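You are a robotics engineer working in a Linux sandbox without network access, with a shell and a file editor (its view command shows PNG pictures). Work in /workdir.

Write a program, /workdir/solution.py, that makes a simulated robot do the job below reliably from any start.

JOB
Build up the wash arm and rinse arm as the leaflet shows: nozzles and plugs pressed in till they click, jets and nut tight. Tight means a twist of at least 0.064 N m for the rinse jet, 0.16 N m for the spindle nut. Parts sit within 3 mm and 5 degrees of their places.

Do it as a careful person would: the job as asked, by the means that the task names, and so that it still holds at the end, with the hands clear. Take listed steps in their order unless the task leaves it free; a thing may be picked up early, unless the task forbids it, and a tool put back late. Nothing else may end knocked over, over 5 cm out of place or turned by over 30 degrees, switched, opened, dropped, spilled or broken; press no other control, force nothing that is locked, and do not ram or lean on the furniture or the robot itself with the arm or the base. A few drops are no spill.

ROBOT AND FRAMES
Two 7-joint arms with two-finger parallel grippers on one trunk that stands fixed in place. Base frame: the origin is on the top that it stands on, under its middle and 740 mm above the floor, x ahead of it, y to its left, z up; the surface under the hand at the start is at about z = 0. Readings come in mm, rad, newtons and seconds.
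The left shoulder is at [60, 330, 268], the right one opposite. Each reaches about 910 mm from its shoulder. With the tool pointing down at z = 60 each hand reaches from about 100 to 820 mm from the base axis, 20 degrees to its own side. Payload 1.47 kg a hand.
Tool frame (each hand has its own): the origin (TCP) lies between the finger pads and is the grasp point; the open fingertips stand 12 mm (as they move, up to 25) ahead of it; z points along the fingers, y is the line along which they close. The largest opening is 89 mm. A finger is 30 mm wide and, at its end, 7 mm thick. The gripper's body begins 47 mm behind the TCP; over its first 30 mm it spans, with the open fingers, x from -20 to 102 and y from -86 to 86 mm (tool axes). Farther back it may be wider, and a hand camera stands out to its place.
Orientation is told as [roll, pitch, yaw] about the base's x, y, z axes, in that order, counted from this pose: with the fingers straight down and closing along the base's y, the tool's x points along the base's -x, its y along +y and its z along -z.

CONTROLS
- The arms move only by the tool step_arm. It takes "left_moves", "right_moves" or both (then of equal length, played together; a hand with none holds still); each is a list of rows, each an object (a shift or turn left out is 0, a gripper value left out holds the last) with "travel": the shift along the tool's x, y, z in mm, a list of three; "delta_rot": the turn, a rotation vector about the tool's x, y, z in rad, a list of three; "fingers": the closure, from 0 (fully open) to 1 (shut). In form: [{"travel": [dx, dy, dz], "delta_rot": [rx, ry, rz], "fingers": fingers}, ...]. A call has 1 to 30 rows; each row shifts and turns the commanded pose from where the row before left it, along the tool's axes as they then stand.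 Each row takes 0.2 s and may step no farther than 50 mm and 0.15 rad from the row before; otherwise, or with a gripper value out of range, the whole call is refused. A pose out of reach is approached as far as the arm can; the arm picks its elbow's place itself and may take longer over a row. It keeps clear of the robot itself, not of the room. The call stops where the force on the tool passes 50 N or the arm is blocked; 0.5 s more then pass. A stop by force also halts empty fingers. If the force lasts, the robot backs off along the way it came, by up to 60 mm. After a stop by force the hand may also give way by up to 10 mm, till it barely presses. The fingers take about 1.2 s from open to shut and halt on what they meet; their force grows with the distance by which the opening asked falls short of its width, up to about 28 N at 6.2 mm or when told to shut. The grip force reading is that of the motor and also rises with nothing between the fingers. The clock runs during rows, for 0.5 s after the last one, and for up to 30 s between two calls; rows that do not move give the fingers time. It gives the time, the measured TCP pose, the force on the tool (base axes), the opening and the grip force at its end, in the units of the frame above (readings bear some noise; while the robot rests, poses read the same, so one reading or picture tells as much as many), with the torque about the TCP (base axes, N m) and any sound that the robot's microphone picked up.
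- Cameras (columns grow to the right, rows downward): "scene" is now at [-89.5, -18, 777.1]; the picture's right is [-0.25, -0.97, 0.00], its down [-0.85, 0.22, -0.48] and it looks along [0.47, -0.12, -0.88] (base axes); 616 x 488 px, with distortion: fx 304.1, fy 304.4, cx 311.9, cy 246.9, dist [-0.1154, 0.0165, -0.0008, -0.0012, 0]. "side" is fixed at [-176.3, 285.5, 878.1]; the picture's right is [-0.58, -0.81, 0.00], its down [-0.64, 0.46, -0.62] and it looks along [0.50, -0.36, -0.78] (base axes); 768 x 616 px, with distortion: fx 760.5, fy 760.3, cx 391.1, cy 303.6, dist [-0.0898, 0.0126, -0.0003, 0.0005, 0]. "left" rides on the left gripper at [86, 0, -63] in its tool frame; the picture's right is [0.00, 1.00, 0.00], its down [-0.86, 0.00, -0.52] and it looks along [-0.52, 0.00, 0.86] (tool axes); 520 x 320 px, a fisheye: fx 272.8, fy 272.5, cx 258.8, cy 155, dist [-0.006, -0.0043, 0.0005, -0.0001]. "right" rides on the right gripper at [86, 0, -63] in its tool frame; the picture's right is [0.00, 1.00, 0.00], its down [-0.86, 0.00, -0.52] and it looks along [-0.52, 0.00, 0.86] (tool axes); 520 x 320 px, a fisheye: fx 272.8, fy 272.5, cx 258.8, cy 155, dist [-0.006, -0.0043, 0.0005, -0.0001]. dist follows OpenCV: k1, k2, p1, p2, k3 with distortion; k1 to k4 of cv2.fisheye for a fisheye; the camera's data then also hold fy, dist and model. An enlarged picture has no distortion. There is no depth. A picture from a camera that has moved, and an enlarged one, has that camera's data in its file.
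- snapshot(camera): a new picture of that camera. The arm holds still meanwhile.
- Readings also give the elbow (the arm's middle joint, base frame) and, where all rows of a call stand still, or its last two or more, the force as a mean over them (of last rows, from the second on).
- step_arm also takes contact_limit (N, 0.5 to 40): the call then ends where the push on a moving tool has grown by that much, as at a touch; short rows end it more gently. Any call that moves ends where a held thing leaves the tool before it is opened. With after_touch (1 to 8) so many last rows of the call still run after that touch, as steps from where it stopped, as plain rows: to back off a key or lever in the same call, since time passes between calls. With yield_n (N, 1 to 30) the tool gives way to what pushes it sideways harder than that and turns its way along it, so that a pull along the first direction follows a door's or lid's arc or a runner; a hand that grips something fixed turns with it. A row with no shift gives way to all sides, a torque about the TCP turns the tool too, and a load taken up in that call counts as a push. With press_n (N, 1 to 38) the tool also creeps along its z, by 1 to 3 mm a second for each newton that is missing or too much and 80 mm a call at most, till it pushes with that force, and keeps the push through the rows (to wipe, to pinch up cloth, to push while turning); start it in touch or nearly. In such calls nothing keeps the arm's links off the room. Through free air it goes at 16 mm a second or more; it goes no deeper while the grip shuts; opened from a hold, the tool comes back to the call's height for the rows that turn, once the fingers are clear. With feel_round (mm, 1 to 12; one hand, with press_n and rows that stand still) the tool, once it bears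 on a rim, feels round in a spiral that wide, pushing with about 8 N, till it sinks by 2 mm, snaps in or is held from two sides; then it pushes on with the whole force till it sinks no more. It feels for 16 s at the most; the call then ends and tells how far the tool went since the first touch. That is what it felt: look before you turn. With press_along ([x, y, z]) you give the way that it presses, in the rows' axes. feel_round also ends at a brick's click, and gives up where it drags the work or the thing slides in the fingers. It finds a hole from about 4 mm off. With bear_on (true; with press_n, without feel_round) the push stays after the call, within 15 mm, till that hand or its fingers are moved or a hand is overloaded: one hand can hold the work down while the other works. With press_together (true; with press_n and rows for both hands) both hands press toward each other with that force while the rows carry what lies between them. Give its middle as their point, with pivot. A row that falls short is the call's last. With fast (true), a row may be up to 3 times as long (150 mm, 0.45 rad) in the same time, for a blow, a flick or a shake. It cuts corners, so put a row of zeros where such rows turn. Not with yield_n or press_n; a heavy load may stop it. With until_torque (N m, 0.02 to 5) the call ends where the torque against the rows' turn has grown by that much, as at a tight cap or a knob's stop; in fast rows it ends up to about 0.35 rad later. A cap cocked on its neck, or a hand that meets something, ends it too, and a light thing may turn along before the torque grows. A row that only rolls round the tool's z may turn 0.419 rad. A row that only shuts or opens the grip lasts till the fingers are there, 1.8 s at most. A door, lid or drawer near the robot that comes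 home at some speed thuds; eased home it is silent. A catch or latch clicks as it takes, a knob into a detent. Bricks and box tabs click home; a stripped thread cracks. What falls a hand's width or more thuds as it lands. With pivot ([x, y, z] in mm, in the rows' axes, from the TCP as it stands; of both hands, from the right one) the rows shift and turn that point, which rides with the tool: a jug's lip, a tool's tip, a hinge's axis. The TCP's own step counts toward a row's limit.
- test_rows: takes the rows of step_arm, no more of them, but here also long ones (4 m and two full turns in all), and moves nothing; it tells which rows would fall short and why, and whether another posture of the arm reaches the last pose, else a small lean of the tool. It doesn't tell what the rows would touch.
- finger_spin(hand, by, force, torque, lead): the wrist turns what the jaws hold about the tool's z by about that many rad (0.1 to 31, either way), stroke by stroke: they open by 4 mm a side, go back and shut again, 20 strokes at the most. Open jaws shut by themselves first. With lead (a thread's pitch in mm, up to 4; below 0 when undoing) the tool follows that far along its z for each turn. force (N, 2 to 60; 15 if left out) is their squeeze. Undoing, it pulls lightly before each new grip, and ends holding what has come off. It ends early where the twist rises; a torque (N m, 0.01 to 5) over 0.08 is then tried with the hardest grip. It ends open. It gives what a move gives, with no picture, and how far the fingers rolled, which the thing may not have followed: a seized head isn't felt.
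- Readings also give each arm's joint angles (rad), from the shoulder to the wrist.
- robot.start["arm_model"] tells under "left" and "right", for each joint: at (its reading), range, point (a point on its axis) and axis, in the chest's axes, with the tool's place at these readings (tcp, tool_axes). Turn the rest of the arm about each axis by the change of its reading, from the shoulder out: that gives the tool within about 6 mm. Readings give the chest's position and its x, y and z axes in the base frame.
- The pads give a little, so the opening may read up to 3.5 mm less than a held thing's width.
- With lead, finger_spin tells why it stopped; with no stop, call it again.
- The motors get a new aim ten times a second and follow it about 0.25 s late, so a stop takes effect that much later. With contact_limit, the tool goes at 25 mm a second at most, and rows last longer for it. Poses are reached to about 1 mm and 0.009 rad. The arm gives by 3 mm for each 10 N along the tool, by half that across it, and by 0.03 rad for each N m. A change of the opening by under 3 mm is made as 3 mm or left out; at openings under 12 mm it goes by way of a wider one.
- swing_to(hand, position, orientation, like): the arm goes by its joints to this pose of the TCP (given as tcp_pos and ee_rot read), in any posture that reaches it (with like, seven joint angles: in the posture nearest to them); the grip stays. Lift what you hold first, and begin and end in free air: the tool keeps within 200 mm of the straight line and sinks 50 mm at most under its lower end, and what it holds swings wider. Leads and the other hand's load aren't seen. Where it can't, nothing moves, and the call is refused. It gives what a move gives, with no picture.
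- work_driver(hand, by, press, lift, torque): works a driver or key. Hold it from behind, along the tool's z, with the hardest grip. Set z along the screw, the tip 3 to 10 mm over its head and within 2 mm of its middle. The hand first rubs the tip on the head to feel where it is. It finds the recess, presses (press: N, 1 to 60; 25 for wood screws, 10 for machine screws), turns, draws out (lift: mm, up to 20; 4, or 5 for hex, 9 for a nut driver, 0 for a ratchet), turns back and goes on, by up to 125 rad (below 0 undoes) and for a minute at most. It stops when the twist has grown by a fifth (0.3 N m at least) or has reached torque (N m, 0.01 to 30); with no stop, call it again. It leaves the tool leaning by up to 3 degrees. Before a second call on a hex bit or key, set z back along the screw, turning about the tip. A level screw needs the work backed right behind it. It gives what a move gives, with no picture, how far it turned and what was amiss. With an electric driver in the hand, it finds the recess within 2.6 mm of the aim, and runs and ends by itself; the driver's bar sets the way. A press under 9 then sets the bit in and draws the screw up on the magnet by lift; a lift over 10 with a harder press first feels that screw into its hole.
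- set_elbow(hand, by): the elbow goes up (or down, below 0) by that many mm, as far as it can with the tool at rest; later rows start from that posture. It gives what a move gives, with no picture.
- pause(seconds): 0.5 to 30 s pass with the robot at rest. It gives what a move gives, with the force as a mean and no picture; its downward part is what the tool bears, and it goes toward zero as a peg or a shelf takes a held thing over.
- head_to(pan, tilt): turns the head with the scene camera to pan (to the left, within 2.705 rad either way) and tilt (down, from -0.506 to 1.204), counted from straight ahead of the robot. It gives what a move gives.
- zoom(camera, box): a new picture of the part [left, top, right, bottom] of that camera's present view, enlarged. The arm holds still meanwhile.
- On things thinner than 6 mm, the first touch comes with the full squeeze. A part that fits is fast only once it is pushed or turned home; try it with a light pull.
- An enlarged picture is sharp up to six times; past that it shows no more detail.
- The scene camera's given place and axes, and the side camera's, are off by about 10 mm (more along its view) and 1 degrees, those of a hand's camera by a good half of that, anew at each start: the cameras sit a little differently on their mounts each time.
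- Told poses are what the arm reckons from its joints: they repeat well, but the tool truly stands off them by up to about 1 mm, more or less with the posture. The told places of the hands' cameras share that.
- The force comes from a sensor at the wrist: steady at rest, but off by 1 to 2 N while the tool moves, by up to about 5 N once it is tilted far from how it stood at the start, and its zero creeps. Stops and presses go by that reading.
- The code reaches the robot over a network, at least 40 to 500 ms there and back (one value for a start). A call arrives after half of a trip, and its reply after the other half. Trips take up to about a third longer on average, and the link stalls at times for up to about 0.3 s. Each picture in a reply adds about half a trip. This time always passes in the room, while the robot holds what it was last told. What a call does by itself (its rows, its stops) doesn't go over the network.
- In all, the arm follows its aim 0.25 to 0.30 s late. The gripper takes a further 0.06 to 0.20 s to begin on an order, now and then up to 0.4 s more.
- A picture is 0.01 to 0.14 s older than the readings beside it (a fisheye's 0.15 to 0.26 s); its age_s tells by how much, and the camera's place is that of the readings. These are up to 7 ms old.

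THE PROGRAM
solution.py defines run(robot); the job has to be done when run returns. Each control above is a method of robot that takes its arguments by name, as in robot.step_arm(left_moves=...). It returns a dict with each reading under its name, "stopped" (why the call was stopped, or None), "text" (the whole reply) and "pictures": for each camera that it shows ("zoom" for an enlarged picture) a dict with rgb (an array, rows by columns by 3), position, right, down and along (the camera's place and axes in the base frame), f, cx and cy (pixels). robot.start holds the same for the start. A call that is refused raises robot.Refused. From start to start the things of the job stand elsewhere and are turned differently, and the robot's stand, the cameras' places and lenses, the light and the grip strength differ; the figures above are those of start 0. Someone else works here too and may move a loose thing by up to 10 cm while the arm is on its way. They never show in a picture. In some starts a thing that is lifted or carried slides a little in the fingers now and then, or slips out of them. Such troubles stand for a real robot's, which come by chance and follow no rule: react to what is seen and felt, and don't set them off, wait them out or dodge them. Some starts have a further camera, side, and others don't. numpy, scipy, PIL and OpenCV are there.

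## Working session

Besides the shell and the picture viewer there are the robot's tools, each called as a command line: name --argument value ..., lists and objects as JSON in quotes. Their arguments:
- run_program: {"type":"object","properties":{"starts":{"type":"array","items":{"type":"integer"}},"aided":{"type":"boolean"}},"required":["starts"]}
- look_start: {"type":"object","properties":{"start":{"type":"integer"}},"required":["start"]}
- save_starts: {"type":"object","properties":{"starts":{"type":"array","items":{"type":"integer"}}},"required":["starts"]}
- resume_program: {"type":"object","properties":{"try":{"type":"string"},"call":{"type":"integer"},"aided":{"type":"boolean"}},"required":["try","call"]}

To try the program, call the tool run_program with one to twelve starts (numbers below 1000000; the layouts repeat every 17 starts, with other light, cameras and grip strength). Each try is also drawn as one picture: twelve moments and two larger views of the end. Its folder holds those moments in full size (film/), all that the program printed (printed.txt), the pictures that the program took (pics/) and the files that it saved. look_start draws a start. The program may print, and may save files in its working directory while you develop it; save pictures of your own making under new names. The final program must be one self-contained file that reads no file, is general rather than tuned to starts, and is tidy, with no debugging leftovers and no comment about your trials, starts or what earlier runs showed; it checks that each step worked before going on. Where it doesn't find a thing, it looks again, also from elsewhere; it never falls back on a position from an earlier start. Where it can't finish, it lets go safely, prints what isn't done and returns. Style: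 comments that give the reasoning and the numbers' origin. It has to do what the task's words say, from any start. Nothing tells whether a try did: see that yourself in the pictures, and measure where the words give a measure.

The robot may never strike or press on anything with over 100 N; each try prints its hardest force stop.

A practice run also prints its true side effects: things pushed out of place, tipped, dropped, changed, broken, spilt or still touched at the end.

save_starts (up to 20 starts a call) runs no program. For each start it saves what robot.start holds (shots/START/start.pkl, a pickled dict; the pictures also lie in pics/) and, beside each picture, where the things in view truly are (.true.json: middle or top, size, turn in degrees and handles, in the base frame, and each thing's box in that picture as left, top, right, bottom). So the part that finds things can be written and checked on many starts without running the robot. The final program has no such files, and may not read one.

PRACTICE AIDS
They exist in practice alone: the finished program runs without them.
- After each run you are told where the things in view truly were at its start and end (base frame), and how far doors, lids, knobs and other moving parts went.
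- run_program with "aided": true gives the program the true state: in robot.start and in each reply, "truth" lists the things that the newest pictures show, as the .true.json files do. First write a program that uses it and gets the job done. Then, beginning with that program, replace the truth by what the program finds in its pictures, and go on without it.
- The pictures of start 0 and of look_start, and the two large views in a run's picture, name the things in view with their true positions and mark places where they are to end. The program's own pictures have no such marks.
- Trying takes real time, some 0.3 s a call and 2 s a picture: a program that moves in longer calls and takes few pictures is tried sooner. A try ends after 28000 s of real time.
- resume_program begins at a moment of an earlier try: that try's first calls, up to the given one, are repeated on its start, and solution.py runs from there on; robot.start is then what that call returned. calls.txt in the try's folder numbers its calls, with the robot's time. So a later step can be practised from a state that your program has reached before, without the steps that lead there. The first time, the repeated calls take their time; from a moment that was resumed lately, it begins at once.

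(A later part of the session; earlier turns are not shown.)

```bash
cd /workdir; for s in 3 5; do echo "=== $s"; grep -E "DROP|TROUBLE|STRESS|=====|take .* (wash|rinse)|refit (wash|rinse)|measured|DRAGGED|dragged|foot|grip 3|grip 5|grip 4|grip 2|sweep" runs/048_start$s/trace.txt | sed 's/np.float64//g' | cut -c1-190 | sed -n '/DROP/,$p' | head -76; done
```

```text
=== 3
[276] DROP 0.85 [-18.44  16.97 203.84] 90 -> [([229.0, 56.0, 28.0], 80.0, 2, [8.0, 48.0])]
[276] TROUBLE wash arm Dropped('let go for the test') None 
[313] measured wash[227.9  56.4  27.4] t2 a80 s2.02? -> wash[228.5  55.9  28.4] t2 a80 s2.91 roll 0.0 pic 65
[313] take left wash[228.5  55.9  28.4] t2 a80 s2.91 lean 42.0 (-40, 0, 58) spot [-7.5   0.   12.98] 70 2.38
[318]   refit wash[228.5  55.9  28.4] t2 a80 s2.91 by [ 0.6  -0.31 -0.03] [ 0.09 -0.03  0.02] 0.81 pic 67
[322]   grip 58.0 58 27.1 [0.34 1.06 0.42]
[329] DROP 0.6 [-78.98  28.19 203.47] 86 -> [([287.0, 31.0, 35.0], 85.0, 1, [20.0, 51.0])]
[329] TROUBLE wash arm Dropped('let go for the test') None 
[364] measured wash[285.5  30.4  36.1] t2 a85 s1.91? -> wash[286.5  29.8  35.7] t1 a85 s2.69 roll 0.0 pic 78
[364] take left wash[286.5  29.8  35.7] t1 a85 s2.69 lean 41.0 (-40, 0, 58) spot [-9.    0.   14.98] 70 2.87
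[367]   refit wash[286.5  29.8  35.7] t1 a85 s2.69 by [-0.01 -0.44 -0.02] [ 0.07 -0.03  0.01] 0.86 pic 80
[371]   grip 58.0 58 27.5 [-0.07  0.5   0.37]
[392]   refit wash[369.4  -0.9  69. ] t0 a90 s2.69 by [-0.11 -0.57 -0.4 ] [ 0.08 -1.17  0.37] 0.69 pic 82
[392] STRESS wash arm ok drops 2
[392] ===== bearing bush t 619 real 554 None
[409]   grip 37.6 38 27.9 [0.4  0.25 0.  ]
[434]   grip 38.0 38 27.0 [-0.34  0.21 -0.15]
[459] ===== spacer sleeve t 725 real 659 None
[474]   grip 28.1 28 27.6 [ 0.1   0.37 -0.23]
[495] ===== rinse arm t 778 real 709 None
[512]   grip 20.3 20.8 27.8 [ 0.1  -0.22  1.16]
[529] measured rinse[182.5 115.2  12.3] t16 a68 s0.98? -> rinse[181.4 114.7  14.8] t2 a68 s1.99 roll 0.0 pic 101
[529] take left rinse[181.4 114.7  14.8] t2 a68 s1.99 lean 2.0 (0, 0, 42) spot [ 3.    0.   18.42] 54 1.92
[533]   refit rinse[181.4 114.7  14.8] t2 a68 s1.99 by [-0.56  0.32 -0.01] [ 0.08 -0.06 -0.1 ] 0.62 pic 103
[537]   grip 42.8 42 27.8 [-0.79 -0.27 -0.25]
[544] DROP 0.85 [-26.77  57.39 189.48] 163 -> [([297.0, 89.0, 62.0], -10.0, 21, [0.0, 124.0])]
[544] TROUBLE rinse arm Dropped('let go for the test') None 
[574] measured rinse[296.9  90.9  60.3] t25 a170 s1.02? -> rinse[297.1  88.9  61.4] t20 a170 s1.64 roll -0.0 pic 114
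[574] take left rinse[297.1  88.9  61.4] t20 a170 s1.64 lean 5.0 (15, 0, 42) spot [ 8.5   0.   17.92] 54 1.6
[577]   refit rinse[297.1  88.9  61.4] t20 a170 s1.64 by [-0.09  0.18 -0.  ] [-0.04  0.22  0.18] 0.76 pic 116
[583]   grip 41.9 42 27.5 [-0.63  0.06 -0.62]
[590] DROP 0.6 [-24.74  69.01 190.8 ] 176 -> [([266.0, 172.0, 26.0], 48.0, 8, [1.0, 50.0])]
[590] TROUBLE rinse arm Dropped('let go for the test') None 
[620] measured rinse[264.8 173.3  23.3] t9 a48 s0.87? -> rinse[265.4 171.2  25.3] t5 a48 s1.42 roll -0.0 pic 127
[620] take left rinse[265.4 171.2  25.3] t5 a48 s1.42 lean 5.0 (0, 0, 42) spot [ 0.    0.   16.42] 54 1.65
[624]   refit rinse[265.4 171.2  25.3] t5 a48 s1.42 by [-0.3   0.89 -0.01] [ 0.11 -0.19 -0.21] 0.62 pic 129
[632]   grip 43.2 42 26.8 [-1.08  0.15  0.  ]
[640] DROP 1 [  0.26  44.59 190.18] -179 -> [([368.0, 49.0, 87.0], -178.0, 10, [73.0, 101.0])]
[640] TROUBLE rinse arm Dropped('let go for the test') None 
[671] measured rinse[ 356.4 -336.4   34.7] t103 a91 s0.51? -> rinse[ 420.7 -351.    27. ] t90 a-90 s0.30 roll -90.0 pic 140
[681] sweep [469.54  99.59  15.  ] []
[685] sweep [299.54  99.73  15.  ] []
[688] sweep [129.54  99.87  15.  ] []
[693] sweep [ 469.38 -100.41   15.  ] [rinse[558.1 -97.6  79.2] t70 a176 s0.62?]
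[699] measured rinse[558.1 -97.6  79.2] t70 a176 s0.62? -> rinse[567.6 -53.2  91.7] t90 a5 s0.55 roll 90.0 pic 152
[699] take right rinse[567.6 -53.2  91.7] t90 a5 s0.55 lean 0.0 (0, 0, 0) spot [ -0.   -24.    51.51] 0 4.74
[703]   refit rinse[567.6 -53.2  91.7] t90 a5 s0.55 by [-3.63  0.41 -0.04] [-0.44  0.25 -2.54] 0.68 pic 154
[709]   dragged None [-0.27  0.42 -0.04] to [540.  -52.9 143.2] 0.0 [ 0.16 -0.05 -0.18]
[711] DRAGGED [([368.0, 49.0, 87.0], -178.0, 10, [73.0, 101.0])]
[725] measured rinse[ 333.2 -332.9   41.8] t103 a91 s0.54? -> rinse[ 401.7 -345.5   18. ] t90 a-90 s0.17 roll -90.0 pic 161
[728] sweep [ 299.38 -100.27   15.  ] []
[731] sweep [ 129.38 -100.13   15.  ] []
[736] sweep [469.71 299.59  15.  ] []
[739] sweep [299.71 299.73  15.  ] []
[742] sweep [129.71 299.87  15.  ] []
[747] sweep [ 469.21 -300.41   15.  ] []
[750] sweep [ 299.21 -300.27   15.  ] []
[754] sweep [ 129.21 -300.13   15.  ] []
[759] sweep [469.87 499.59  15.  ] [rinse[561.7 588.9  24.4] t59 a88 s0.51?]
[765] measured rinse[561.7 588.9  24.4] t59 a88 s0.51? -> rinse[560.  586.7   9.8] t90 a-90 s0.66 roll 90.0 pic 172
[768] sweep [299.87 499.73  15.  ] []
[771] sweep [129.87 499.87  15.  ] []
[777] sweep [ 469.04 -500.41   15.  ] []
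[780] sweep [ 299.04 -500.27   15.  ] []
[787] sweep [ 129.04 -500.13   15.  ] []
[793] sweep [659.73 329.44  15.  ] [rinse[714.8 344.   48.2] t139 a-178 s0.50?]
[802] measured rinse[714.8 344.   48.2] t139 a-178 s0.50? -> rinse[728.1 336.9  56.9] t121 a-180 s0.24 roll -121.0 pic 180
[807] sweep [ 659.19 -330.56   15.  ] []
[812] sweep [659.87 499.44  15.  ] []
[817] sweep [ 659.04 -500.56   15.  ] []
=== 5
[350] DROP 0.59 [ 30.09  52.22 203.64] -16 -> [([391.0, 115.0, 34.0], 154.0, 10, [9.0, 59.0])]
[350] TROUBLE wash arm Dropped('let go for the test') None 
[391]   grip 20.5 20.8 27.9 [0.66 0.24 0.23]
[412] measured wash[390.1 115.2  33.9] t10 a154 s1.65? -> wash[390.3 115.   33.7] t2 a154 s2.94 roll -0.0 pic 95
[412] take left wash[390.3 115.   33.7] t2 a154 s2.94 lean 2.0 (0, 0, (43.6)) spot [ 0.   0.  14.7] 55.6 3.0
[419]   refit wash[390.3 115.   33.7] t2 a154 s2.94 by [ 1.2   0.71 -0.  ] [-0.04  0.07  0.13] 0.65 pic 97
[424]   grip 46.7 43.6 27.4 [0.52 0.74 0.66]
[424] TROUBLE wash arm Trouble("the fingers didn't shut on the wash arm") None 
[457] measured wash[389.8 115.5  34.8] t10 a153 s1.67? -> wash[390.8 115.2  33.8] t2 a153 s2.84 roll 0.0 pic 108
[457] take left wash[390.8 115.2  33.8] t2 a153 s2.84 lean 32.0 (30, 0, (43.6)) spot [ 9.5  0.  16.2] 55.6 2.73
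[460]   refit wash[390.8 115.2  33.8] t2 a153 s2.84 by [-0.01  0.17 -0.  ] [-0.07 -0.01 -0.31] 0.52 pic 110
[464]   grip 46.0 43.6 27.6 [0.58 0.66 0.59]
[464] TROUBLE wash arm Trouble("the fingers didn't shut on the wash arm") None 
[493] measured wash[390.1 115.9  34.5] t10 a152 s1.69? -> wash[390.9 115.7  34. ] t2 a152 s2.79 roll -0.0 pic 121
[493] take left wash[390.9 115.7  34. ] t2 a152 s2.79 lean 32.0 (30, 0, (43.6)) spot [ 9.5  0.  16.2] 55.6 2.7
[496]   refit wash[390.9 115.7  34. ] t2 a152 s2.79 by [ 0.42  0.05 -0.  ] [-0.05  0.02 -0.08] 0.53 pic 123
[500]   grip 46.0 43.6 27.6 [0.84 0.78 0.92]
[500] TROUBLE wash arm Trouble("the fingers didn't shut on the wash arm") None 
[530] measured wash[390.3 116.2  34.4] t10 a152 s1.71? -> wash[390.6 116.   33.4] t2 a152 s2.65 roll -0.0 pic 134
[530] take left wash[390.6 116.   33.4] t2 a152 s2.65 lean 32.0 (30, 0, (43.6)) spot [ 9.5  0.  16.2] 55.6 2.87
[533]   refit wash[390.6 116.   33.4] t2 a152 s2.65 by [ 0.3   0.11 -0.  ] [ 0.    0.11 -0.24] 0.55 pic 136
[538]   grip 46.0 43.6 26.8 [0.97 0.8  0.42]
[538] TROUBLE wash arm Trouble("the fingers didn't shut on the wash arm") None 
[568] measured wash[390.3 116.4  34.7] t10 a151 s1.72? -> wash[390.8 116.4  33.6] t2 a151 s2.68 roll 0.0 pic 147
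[568] take left wash[390.8 116.4  33.6] t2 a151 s2.68 lean 32.0 (30, 0, (45.7)) spot [ 9.5  0.  15.9] 57.7 2.43
[572]   refit wash[390.8 116.4  33.6] t2 a151 s2.68 by [ 1.42  0.68 -0.  ] [-0.01  0.16  0.3 ] 0.51 pic 149
[578]   grip 48.3 45.7 27.2 [0.43 0.61 1.02]
[578] TROUBLE wash arm Trouble("the fingers didn't shut on the wash arm") None 
[609] measured wash[392.6 120.6  34.1] t27 a150 s1.68? -> wash[393.7 120.5  32.6] t27 a150 s2.99 roll 27.0 pic 160
[609] take left wash[393.7 120.5  32.6] t27 a150 s2.99 lean 46.0 (-40, 0, 58) spot [-10.     0.    15.98] 70 3.18
[616]   refit wash[393.7 120.5  32.6] t27 a150 s2.99 by [ 0.08 -0.28 -0.  ] [ 0.03  0.06 -0.04] 0.81 pic 162
[621]   grip 58.1 58 27.4 [ 0.82 -0.05  0.43]
[633] DROP 0.81 [-26.78  12.8  202.52] -113 -> [([246.0, 102.0, 30.0], -113.0, 1, [12.0, 48.0])]
[633] TROUBLE wash arm Dropped('let go for the test') None 
[666] measured wash[245.7 102.6  29. ] t2 a68 s2.11? -> wash[245.9 102.6  30.1] t1 a68 s2.93 roll 0.0 pic 173
[666] take left wash[245.9 102.6  30.1] t1 a68 s2.93 lean 47.0 (-48, 0, 58) spot [-7.    0.   13.48] 70 2.59
[672]   refit wash[245.9 102.6  30.1] t1 a68 s2.93 by [ 0.39  0.3  -0.02] [0.08 0.   0.01] 0.9 pic 175
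[678]   grip 58.1 58 27.2 [0.49 0.77 0.51]
[703]   refit wash[369.6  49.7  69. ] t0 a90 s2.93 by [ 0.36  0.08 -0.59] [ 0.36 -1.33  0.09] 0.76 pic 177
[703] STRESS wash arm ok drops 2
[703] ===== bearing bush t 1430 real 1315 None
[713]   grip 36.9 38 27.5 [ 0.01  0.19 -0.85]
[739] ===== spacer sleeve t 1498 real 1385 None
[753]   grip 27.7 28 27.9 [-0.3   0.49 -1.05]
[773] ===== rinse arm t 1561 real 1442 None
[787] measured rinse[193.5 172.9  11.3] t19 a78 s1.04? -> rinse[191.5 172.5  15.6] t2 a78 s1.71 roll 0.0 pic 186
[787] take left rinse[191.5 172.5  15.6] t2 a78 s1.71 lean 13.0 (-15, 0, 42) spot [-9.5   0.   18.92] 54 2.25
[791]   refit rinse[191.5 172.5  15.6] t2 a78 s1.71 by [-0.4  -0.22 -0.  ] [ 0.18 -0.07 -0.17] 0.56 pic 188
[795]   grip 43.7 42 27.1 [ 0.29 -0.02  1.1 ]
[802] DROP 0.59 [-65.77  88.91 189.45] 138 -> [([292.0, 160.0, 59.0], 149.0, 84, [-13.0, 131.0])]
[802] TROUBLE rinse arm Dropped('let go for the test') None 
[839] measured rinse[290.6 160.   62.4] t82 a62 s0.79? -> rinse[292.8 159.7  56.9] t90 a59 s1.13 roll 90.0 pic 199
[839] take left rinse[292.8 159.7  56.9] t90 a59 s1.13 lean 0.0 (0, 0, 0) spot [ -0.   -41.    44.32] 0 4.68
[844]   refit rinse[292.8 159.7  56.9] t90 a59 s1.13 by [-0.78 -0.09 -0.  ] [ 0.11 -0.07 -0.  ] 0.41 pic 201
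[844] TROUBLE rinse arm Trouble("the rinse arm isn't where it should be") None 
[878] measured rinse[290.2 160.   62.7] t82 a62 s0.80? -> rinse[291.8 160.7  59.3] t90 a59 s1.05 roll 90.0 pic 212
[878] take left rinse[291.8 160.7  59.3] t90 a59 s1.05 lean 0.0 (0, 0, 0) spot [  0.   -41.    44.45] 0 4.95
[882]   refit rinse[291.8 160.7  59.3] t90 a59 s1.05 by [ 0.17 -0.49 -0.  ] [ 0.07 -0.06  0.07] 0.41 pic 214
[882] TROUBLE rinse arm Trouble("the rinse arm isn't where it should be") None 
[911] measured rinse[290.6 160.   62.4] t82 a62 s0.80? -> rinse[292.6 160.8  58.8] t90 a59 s1.14 roll 90.0 pic 225
[911] take left rinse[292.6 160.8  58.8] t90 a59 s1.14 lean 0.0 (0, 0, 0) spot [  0.  -41.   44.5] 0 4.73
[915]   refit rinse[292.6 160.8  58.8] t90 a59 s1.14 by [-0.52 -0.63  0.  ] [ 0.14 -0.1   0.12] 0.41 pic 227
[915] TROUBLE rinse arm Trouble("the rinse arm isn't where it should be") None 
[945] measured rinse[290.8 160.2  61.6] t82 a62 s0.81? -> rinse[292.3 160.8  59.6] t90 a59 s1.14 roll 90.0 pic 238
[945] take left rinse[292.3 160.8  59.6] t90 a59 s1.14 lean 0.0 (0, 0, 0) spot [  0.   -41.    44.51] 0 4.73
[949]   refit rinse[292.3 160.8  59.6] t90 a59 s1.14 by [-0.63 -0.38 -0.  ] [ 0.11 -0.07  0.09] 0.39 pic 240
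[949] TROUBLE rinse arm Trouble("the rinse arm isn't where it should be") None 
[978] measured rinse[290.6 160.   62.4] t83 a62 s0.81? -> rinse[291.9 160.7  59.8] t90 a59 s1.02 roll 90.0 pic 251
[978] take left rinse[291.9 160.7  59.8] t90 a59 s1.02 lean 0.0 (0, 0, 0) spot [  0.   -41.    44.46] 0 4.82
[982]   refit rinse[291.9 160.7  59.8] t90 a59 s1.02 by [ 0.01 -0.12 -0.  ] [ 0.11 -0.08  0.08] 0.39 pic 253
[982] TROUBLE rinse arm Trouble("the rinse arm isn't where it should be") None 
[1012] measured rinse[290.5 160.   62.5] t82 a62 s0.80? -> rinse[293.  160.6  59. ] t90 a59 s0.74 roll 90.0 pic 264
[1012] take left rinse[293.  160.6  59. ] t90 a59 s0.74 lean 0.0 (0, 0, 0) spot [ -0.  -41.   44.4] 0 4.76
[1017]   refit rinse[293.  160.6  59. ] t90 a59 s0.74 by [-0.97 -0.3  -0.  ] [ 0.11 -0.07  0.01] 0.41 pic 266
[1017] TROUBLE rinse arm Trouble("the rinse arm isn't where it should be") None 
[1052] measured rinse[290.1 159.8  63.4] t82 a62 s0.79? -> rinse[293.  159.4  56.4] t90 a59 s1.09 roll 90.0 pic 277
```

```bash
cd /workdir && ls && wc -l src/*.py && cat src/65_scene.py
```

```text
dev
pics
runs
shots
solution.py
src
start0
    10 src/00_head.py
   203 src/10_geometry.py
   146 src/20_arm.py
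    17 src/30_bench.py
   219 src/35_parts.py
   349 src/40_motion.py
   375 src/50_vision.py
   178 src/60_looking.py
   251 src/65_scene.py
   432 src/70_grasps.py
   358 src/75_handling.py
   357 src/80_job.py
     4 src/90_main.py
  2899 total


# ---------------------------------------------------------------- what is where

class Scene:
    """Keeps track of the manifold, of what is built on it and of the loose parts."""

    def __init__(self, rig, eyes):
        self.rig, self.eyes = rig, eyes
        self.fixtures, self.manifold, self.built, self.loose = [], None, [], []

    def floor(self, points):
        """The height of what a part at these places would rest on."""
        return np.max([(np.abs(solid.pose.local(points)) < solid.half)[..., :2].all(-1) * solid.top() for solid in self.fixtures], 0)

    def floors(self, point):
        """The levels that a part seen about here may rest on."""
        levels = {float(self.floor(point + 7 * toward(a))) for a in np.arange(4) * np.pi / 2}
        return sorted(levels | ({SOCKET_FLOOR} if RACK_TOP in levels else set()))

    def standing(self):
        return ([self.manifold] if self.manifold else []) + self.built

    def bars(self):
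        return [part for part in self.built if part.kind in ARMS]

    def wall_by(self, part):
        """The wall or other fixed thing that a part lies close to, if any."""
        wall = nearest(self.rig.room, part.pose.p)
        return wall if wall.distance(part.pose.p) < 45 else None

    def obstacles(self, *without, wall_gap=5.0):
        return (self.fixtures + [solid.grown(wall_gap) for solid in self.rig.room]
                + [solid for part in self.loose if part not in without for solid in part.bounds()]
                + [solid.grown(1) for part in self.standing() if part not in without for solid in part.solids()])

    def tall(self, *without):
        """The solids that may hang over a loose part or hide it."""
        return [solid for part in self.standing() + [p for p in self.loose if p.kind in ARMS] if part not in without
                for solid in part.solids()]

    def hands_for(self, place):
        """Both hands, the nearer first."""
        return HANDS if place[1] > 0 else HANDS[::-1]

    def home(self, kind, manifold=None):
        """The axes of a fitted part. Seen from above, the leaflet has the arms crossed and midway between the
        manifold's four bolts; the wash arm is put across the bench, where each hand reaches one end."""
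        yaw = heading(self.eyes.bench.x)
        return about_z(yaw + wrap(heading((manifold or self.manifold.pose).x) - yaw, np.pi / 2) + np.pi / 2 * (kind is WASH_ARM))

    def missing(self, kind):
        return kind.count - sum(part.kind is kind for part in self.loose + self.built)

    def off_limits(self, picture):
        """Hides the leaflet, whose drawings show the same parts, and the next work place."""
        picture.hidden = picture.cover([corners(solid) for solid in self.eyes.off_limits], 0)

    def find_manifold(self, picture):
        fits = [fit([(picture, picture.hidden)], MANIFOLD.features, start, upright(8, 0.3), (6, 4, 2.5, 1.5))
                for starts in search_outline(self.unhidden(picture, []), MANIFOLD) for start in starts]
        return Part(MANIFOLD, *max(fits, key=lambda entry: entry[1])[:2])

    def find_arm(self, picture, flat, kind):
        fits = [Part(kind, None, 0.0)]
        for starts in search_outline(flat, kind):
            fits.append(fit_any_way([(picture, picture.hidden)], kind, starts, self.floor))
            if fits[-1].share > 0.8:
                break
        return max(fits, key=lambda part: part.share)

    def find_small(self, views, flat, expected=()):
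        """The small parts that the views show. They are sought at the patches of colour in an overhead picture, and where expected."""
        kinds = [kind for kind in SMALL_KINDS if sum(part.kind is kind for part in self.built) < kind.count]
        sights = [(kind, uv) for kind in kinds for uv in blobs(flat, kind)]
        for part in expected:
            uv = flat.project(part.pose.p)
            if not any(kind is part.kind and norm(uv - other) < 4 * flat.scale(part.pose.p) for kind, other in sights):
                sights.append((part.kind, uv))
        found = [recognise(views, kind, (flat, uv), self.floors(flat.hit(uv, 22))) for kind, uv in sights]
        kept = []
        for part in sorted(found, key=lambda p: -p.share):
            if (part.share > 0.5 and max(coloured(*view, part) for view in views) > 0.3
                    and all(norm(level(part.pose.p - p.pose.p)) > 0.3 * (part.kind.width + p.kind.width) for p in kept)):
                kept.append(part)
        return kept

    def unhidden(self, picture, parts):
        """Marks what some parts cover in a picture from the head, and gives a coarser copy of it."""
        picture.hidden = picture.cover([body for part in parts for body in part.bodies()], 1)
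        return overhead([picture], *self.eyes.bounds(), 0.55)

    def follow_built(self, picture):
        """Sees whether the manifold has been moved, and whether the arms on it have swung round."""
        pose, share = self.refit([picture], self.manifold, upright(2, 0.01), (4, 2.5, 1.5)) if self.manifold else (None, 0)
        if share > 0.5:
            self.manifold.blend(pose)
        else:
            found = self.find_manifold(picture)
            self.manifold = self.manifold or found
            if found.share > 0.35:
                self.manifold.move(Pose(found.pose.p, self.home(MANIFOLD, found.pose)))
                self.manifold.close = False
        for bar in self.bars()[::-1]:
            views = self.masks([picture], [other for other in self.bars() if other.pose.p[2] > bar.pose.p[2]])
            pose, share, _ = max((fit(views, bar.kind.features[:1], bar.pose.turned(about_z(a), bar.pose.p), stiffness(2, 0.04), (5, 3, 1.5))
                                  for a in np.radians(range(-90, 90, 3))), key=lambda entry: entry[1])
            swing = heading(pose.x) - heading(bar.pose.x)
            print('  swing', bar, np.degrees(wrap(swing)), share)  #DEV
            if share > 0.5 and abs(wrap(swing)) > 0.01:
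                bar.move(bar.pose.turned(about_z(swing), bar.pose.p))

    def read(self, picture):
        """The loose parts in the head's picture. One arm may pass for a piece of the other, so the plainer one comes first."""
        kinds, arms = [kind for kind in ARMS if not any(bar.kind is kind for bar in self.bars())], []
        while kinds:
            flat = self.unhidden(picture, self.standing() + arms)
            found = max((self.find_arm(picture, flat, kind) for kind in kinds), key=lambda part: part.share)
            kinds.remove(found.kind)
            arms += [found] * (found.share > 0.5)
        self.unhidden(picture, self.standing() + arms)
        return arms + self.find_small([(picture, picture.hidden)], overhead([picture], *self.eyes.bounds(), 0.7))

    def survey(self):
        """Looks the whole bench over with the head."""
        for hand in HANDS:
            self.rig.park(hand)
        picture = self.eyes.panorama()
        if not self.manifold:
            self.eyes.find_leaflet(picture)
        self.off_limits(picture)
        self.follow_built(picture)
        known, self.loose = self.loose, []
        for part in self.read(picture):
            same = [old for old in known if old.kind is part.kind and norm(old.pose.p - part.pose.p) < (15 if part.kind in ARMS else 7)]
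            self.loose.append(same[0] if same and same[0].close and part.kind not in ARMS else part)
            known = [old for old in known if old not in same]
        for old in known:       # it may only be hidden from the head, so a hand will look there
            if self.missing(old.kind) > 0:
                self.loose.append(Part(old.kind, old.pose, 0.0))
        self.update_work()
        print('survey', self.manifold, self.loose)  #DEV
        if not self.manifold.close:
            self.manifold.close = True
            with suppress(NoWay):
                pictures = self.views(self.manifold.pose.p + 25 * UP, 115, 260, self.manifold)
                pose, share = self.refit(pictures, self.manifold, upright(3, 0.03), (4, 2.5, 1.5, 1, 0.8))
                if share > 0.5:
                    self.manifold.blend(pose)
                    self.update_work()

    def search(self, kind):
        """Looks for a kind of part: with the head, then closely at the parts of the same colour, and then place by place
        with the hands' cameras, which see behind the built arms and the mast. It pauses whenever it may have found one."""
        def look_alikes():
            for part in [part for part in self.loose if part.kind.colour is kind.colour and not part.close]:
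                with suppress(NoWay):
                    self.measure(part)
                    yield True

        self.survey()
        yield True
        yield from look_alikes()
        for place in self.eyes.bench([[x, y, 15] for y in (100, -100, 300, -300, 500, -500) for x in (100, -70, -240)]
                                     + [[290, y, 15] for y in (330, -330, 500, -500)]):
            with suppress(NoWay):
                pictures = self.views(place, 140, 270, count=1)
                found = ([self.find_arm(pictures[0], overhead(pictures, place - 160, place + 160, 0.55), kind)] if kind in ARMS
                         else self.read_close(pictures, place, 120))
                found = [part for part in found if part.share > 0.5 and all(norm(level(part.pose.p - p.pose.p)) > 14 for p in self.loose)]
                print('sweep', place, found)  #DEV
                self.loose += found
                if any(part.kind.colour is kind.colour for part in found):
                    yield True
                    yield from look_alikes()

    def update_work(self):
        self.rig.work = [solid for part in self.standing() for solid in part.solids()]

    def masks(self, pictures, parts, above=-np.inf):
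        """Pairs each picture with the mask of some parts; of their bodies, only those that reach above a level count."""
        bodies = [body for part in parts for body in part.bodies() if body[:, 2].max() > above]
        return [(picture, picture.cover(bodies, 3)) for picture in pictures]

    def views(self, target, radius, distance, subject=None, count=2):
        """A steep and a slanting picture of a place, by the nearer hand that has a view of it."""
        solids = self.tall(*[subject, *subject.carried] if subject else []) if count > 1 else []
        for hand in self.hands_for(target):
            self.rig.park(OTHER[hand])
            self.rig.fingers(hand, max(self.rig.opening(hand), 40))
            try:
                pictures = []
                for slant in ((0, 28), (36, 48))[:count]:
                    pictures.append(self.eyes.view(hand, target, radius, distance, slant, solids, *pictures))
                return pictures
            except NoWay:
                continue
        raise NoWay("neither hand has a view of this place")

    def read_close(self, pictures, place, radius):
        """The small parts round a place in a hand's pictures."""
        large = self.standing() + [part for part in self.loose if part.kind in ARMS]
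        for picture in pictures:
            self.off_limits(picture)
        views = self.masks(pictures, large)
        flat = overhead(pictures[:1], place - radius - 25, place + radius + 25, 1.0)
        flat.hidden = flat.cover([body for part in large for body in part.bodies()], 0)
        expected = [part for part in self.loose if part.kind in SMALL_KINDS and norm(level(part.pose.p - place)) < radius - 5]
        found = [part for part in self.find_small(views, flat, expected) if norm(level(part.pose.p - place)) < radius]
        for i, part in enumerate(found):
            others = [other for other in found if other is not part]
            if any(norm(other.pose.p - part.pose.p) < other.kind.radius + part.kind.radius + 12 for other in others):
                sight = flat, flat.project(part.pose.p)
                found[i] = recognise(self.masks(pictures, large + others), part.kind, sight, self.floors(part.pose.p))
        return found

    def inspect(self, place):
        """Measures the small parts round a place with a hand's camera, and forgets those that aren't there."""
        found = self.read_close(self.views(place, 55, 185), place, 45)
        self.loose = found + [part for part in self.loose if part.kind in ARMS or (
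            norm(level(part.pose.p - place)) > 20 and all(norm(level(part.pose.p - new.pose.p)) > 14 for new in found))]
        print('inspect', place, found)  #DEV

    def refit(self, pictures, part, firmness, reaches=(3, 2, 1.2, 0.8), held=()):
        """The pose of a known part in new pictures, and the share of its outline that they show there."""
        in_socket = part in self.loose and part.heights()[0] < self.floor(part.pose.p) - 5
        others = [other for other in self.loose + (self.built if part in self.built else self.standing()) if other is not part]
        pose, share = fit_widely(self.masks(pictures, others + list(held), part.pose.p[2] + 1), part.features(), part.pose,
                                 firmness, reaches, RACK_TOP if in_socket else -np.inf)
        print('  refit', part, 'by', pose.p - part.pose.p, np.degrees(turn_of(pose.R @ part.pose.R.T)), round(share, 2), 'pic', pictures[0].index)  #DEV
        return pose, share

    def measure(self, part):
        """Measures a loose part with a hand's camera, and forgets it if it isn't there."""
        if part.kind in SMALL_KINDS:
            return self.inspect(part.pose.p)
        pictures = self.views(part.pose.p, 115, 260, part)
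        self.loose.remove(part)
        found = self.read_arm(pictures, part)
        print('measured', part, '->', found, 'roll', np.degrees(found.roll()).round(), 'pic', pictures[0].index)  #DEV
        self.loose += [found] * (found.share > 0.5)

    def read_arm(self, pictures, seen):
        """A loose arm in a hand's pictures. The head, which has seen it, can't well tell how far off it is."""
        views, sight = self.masks(pictures, self.loose + self.standing(), seen.pose.p[2] + 1), unit(self.eyes.head.p - seen.pose.p)
        part = fit_any_way(views, seen.kind, [seen.pose + d * sight for d in range(-30, 31, 10)], self.floor)
        part.pose, part.close = fit(views, part.features(), part.pose, stiffness(4, 0.04), (2.5, 1.5, 1, 0.8))[0], True
        lean = wrap(part.roll(), np.pi / 2)
        if abs(lean) * part.kind.half_widths[0, 1] < 6:     # so little is hard to tell, and the pads right it as they shut
            part.pose = part.pose * Pose([0, 0, 0], turn([-lean, 0, 0]))
        return part
```

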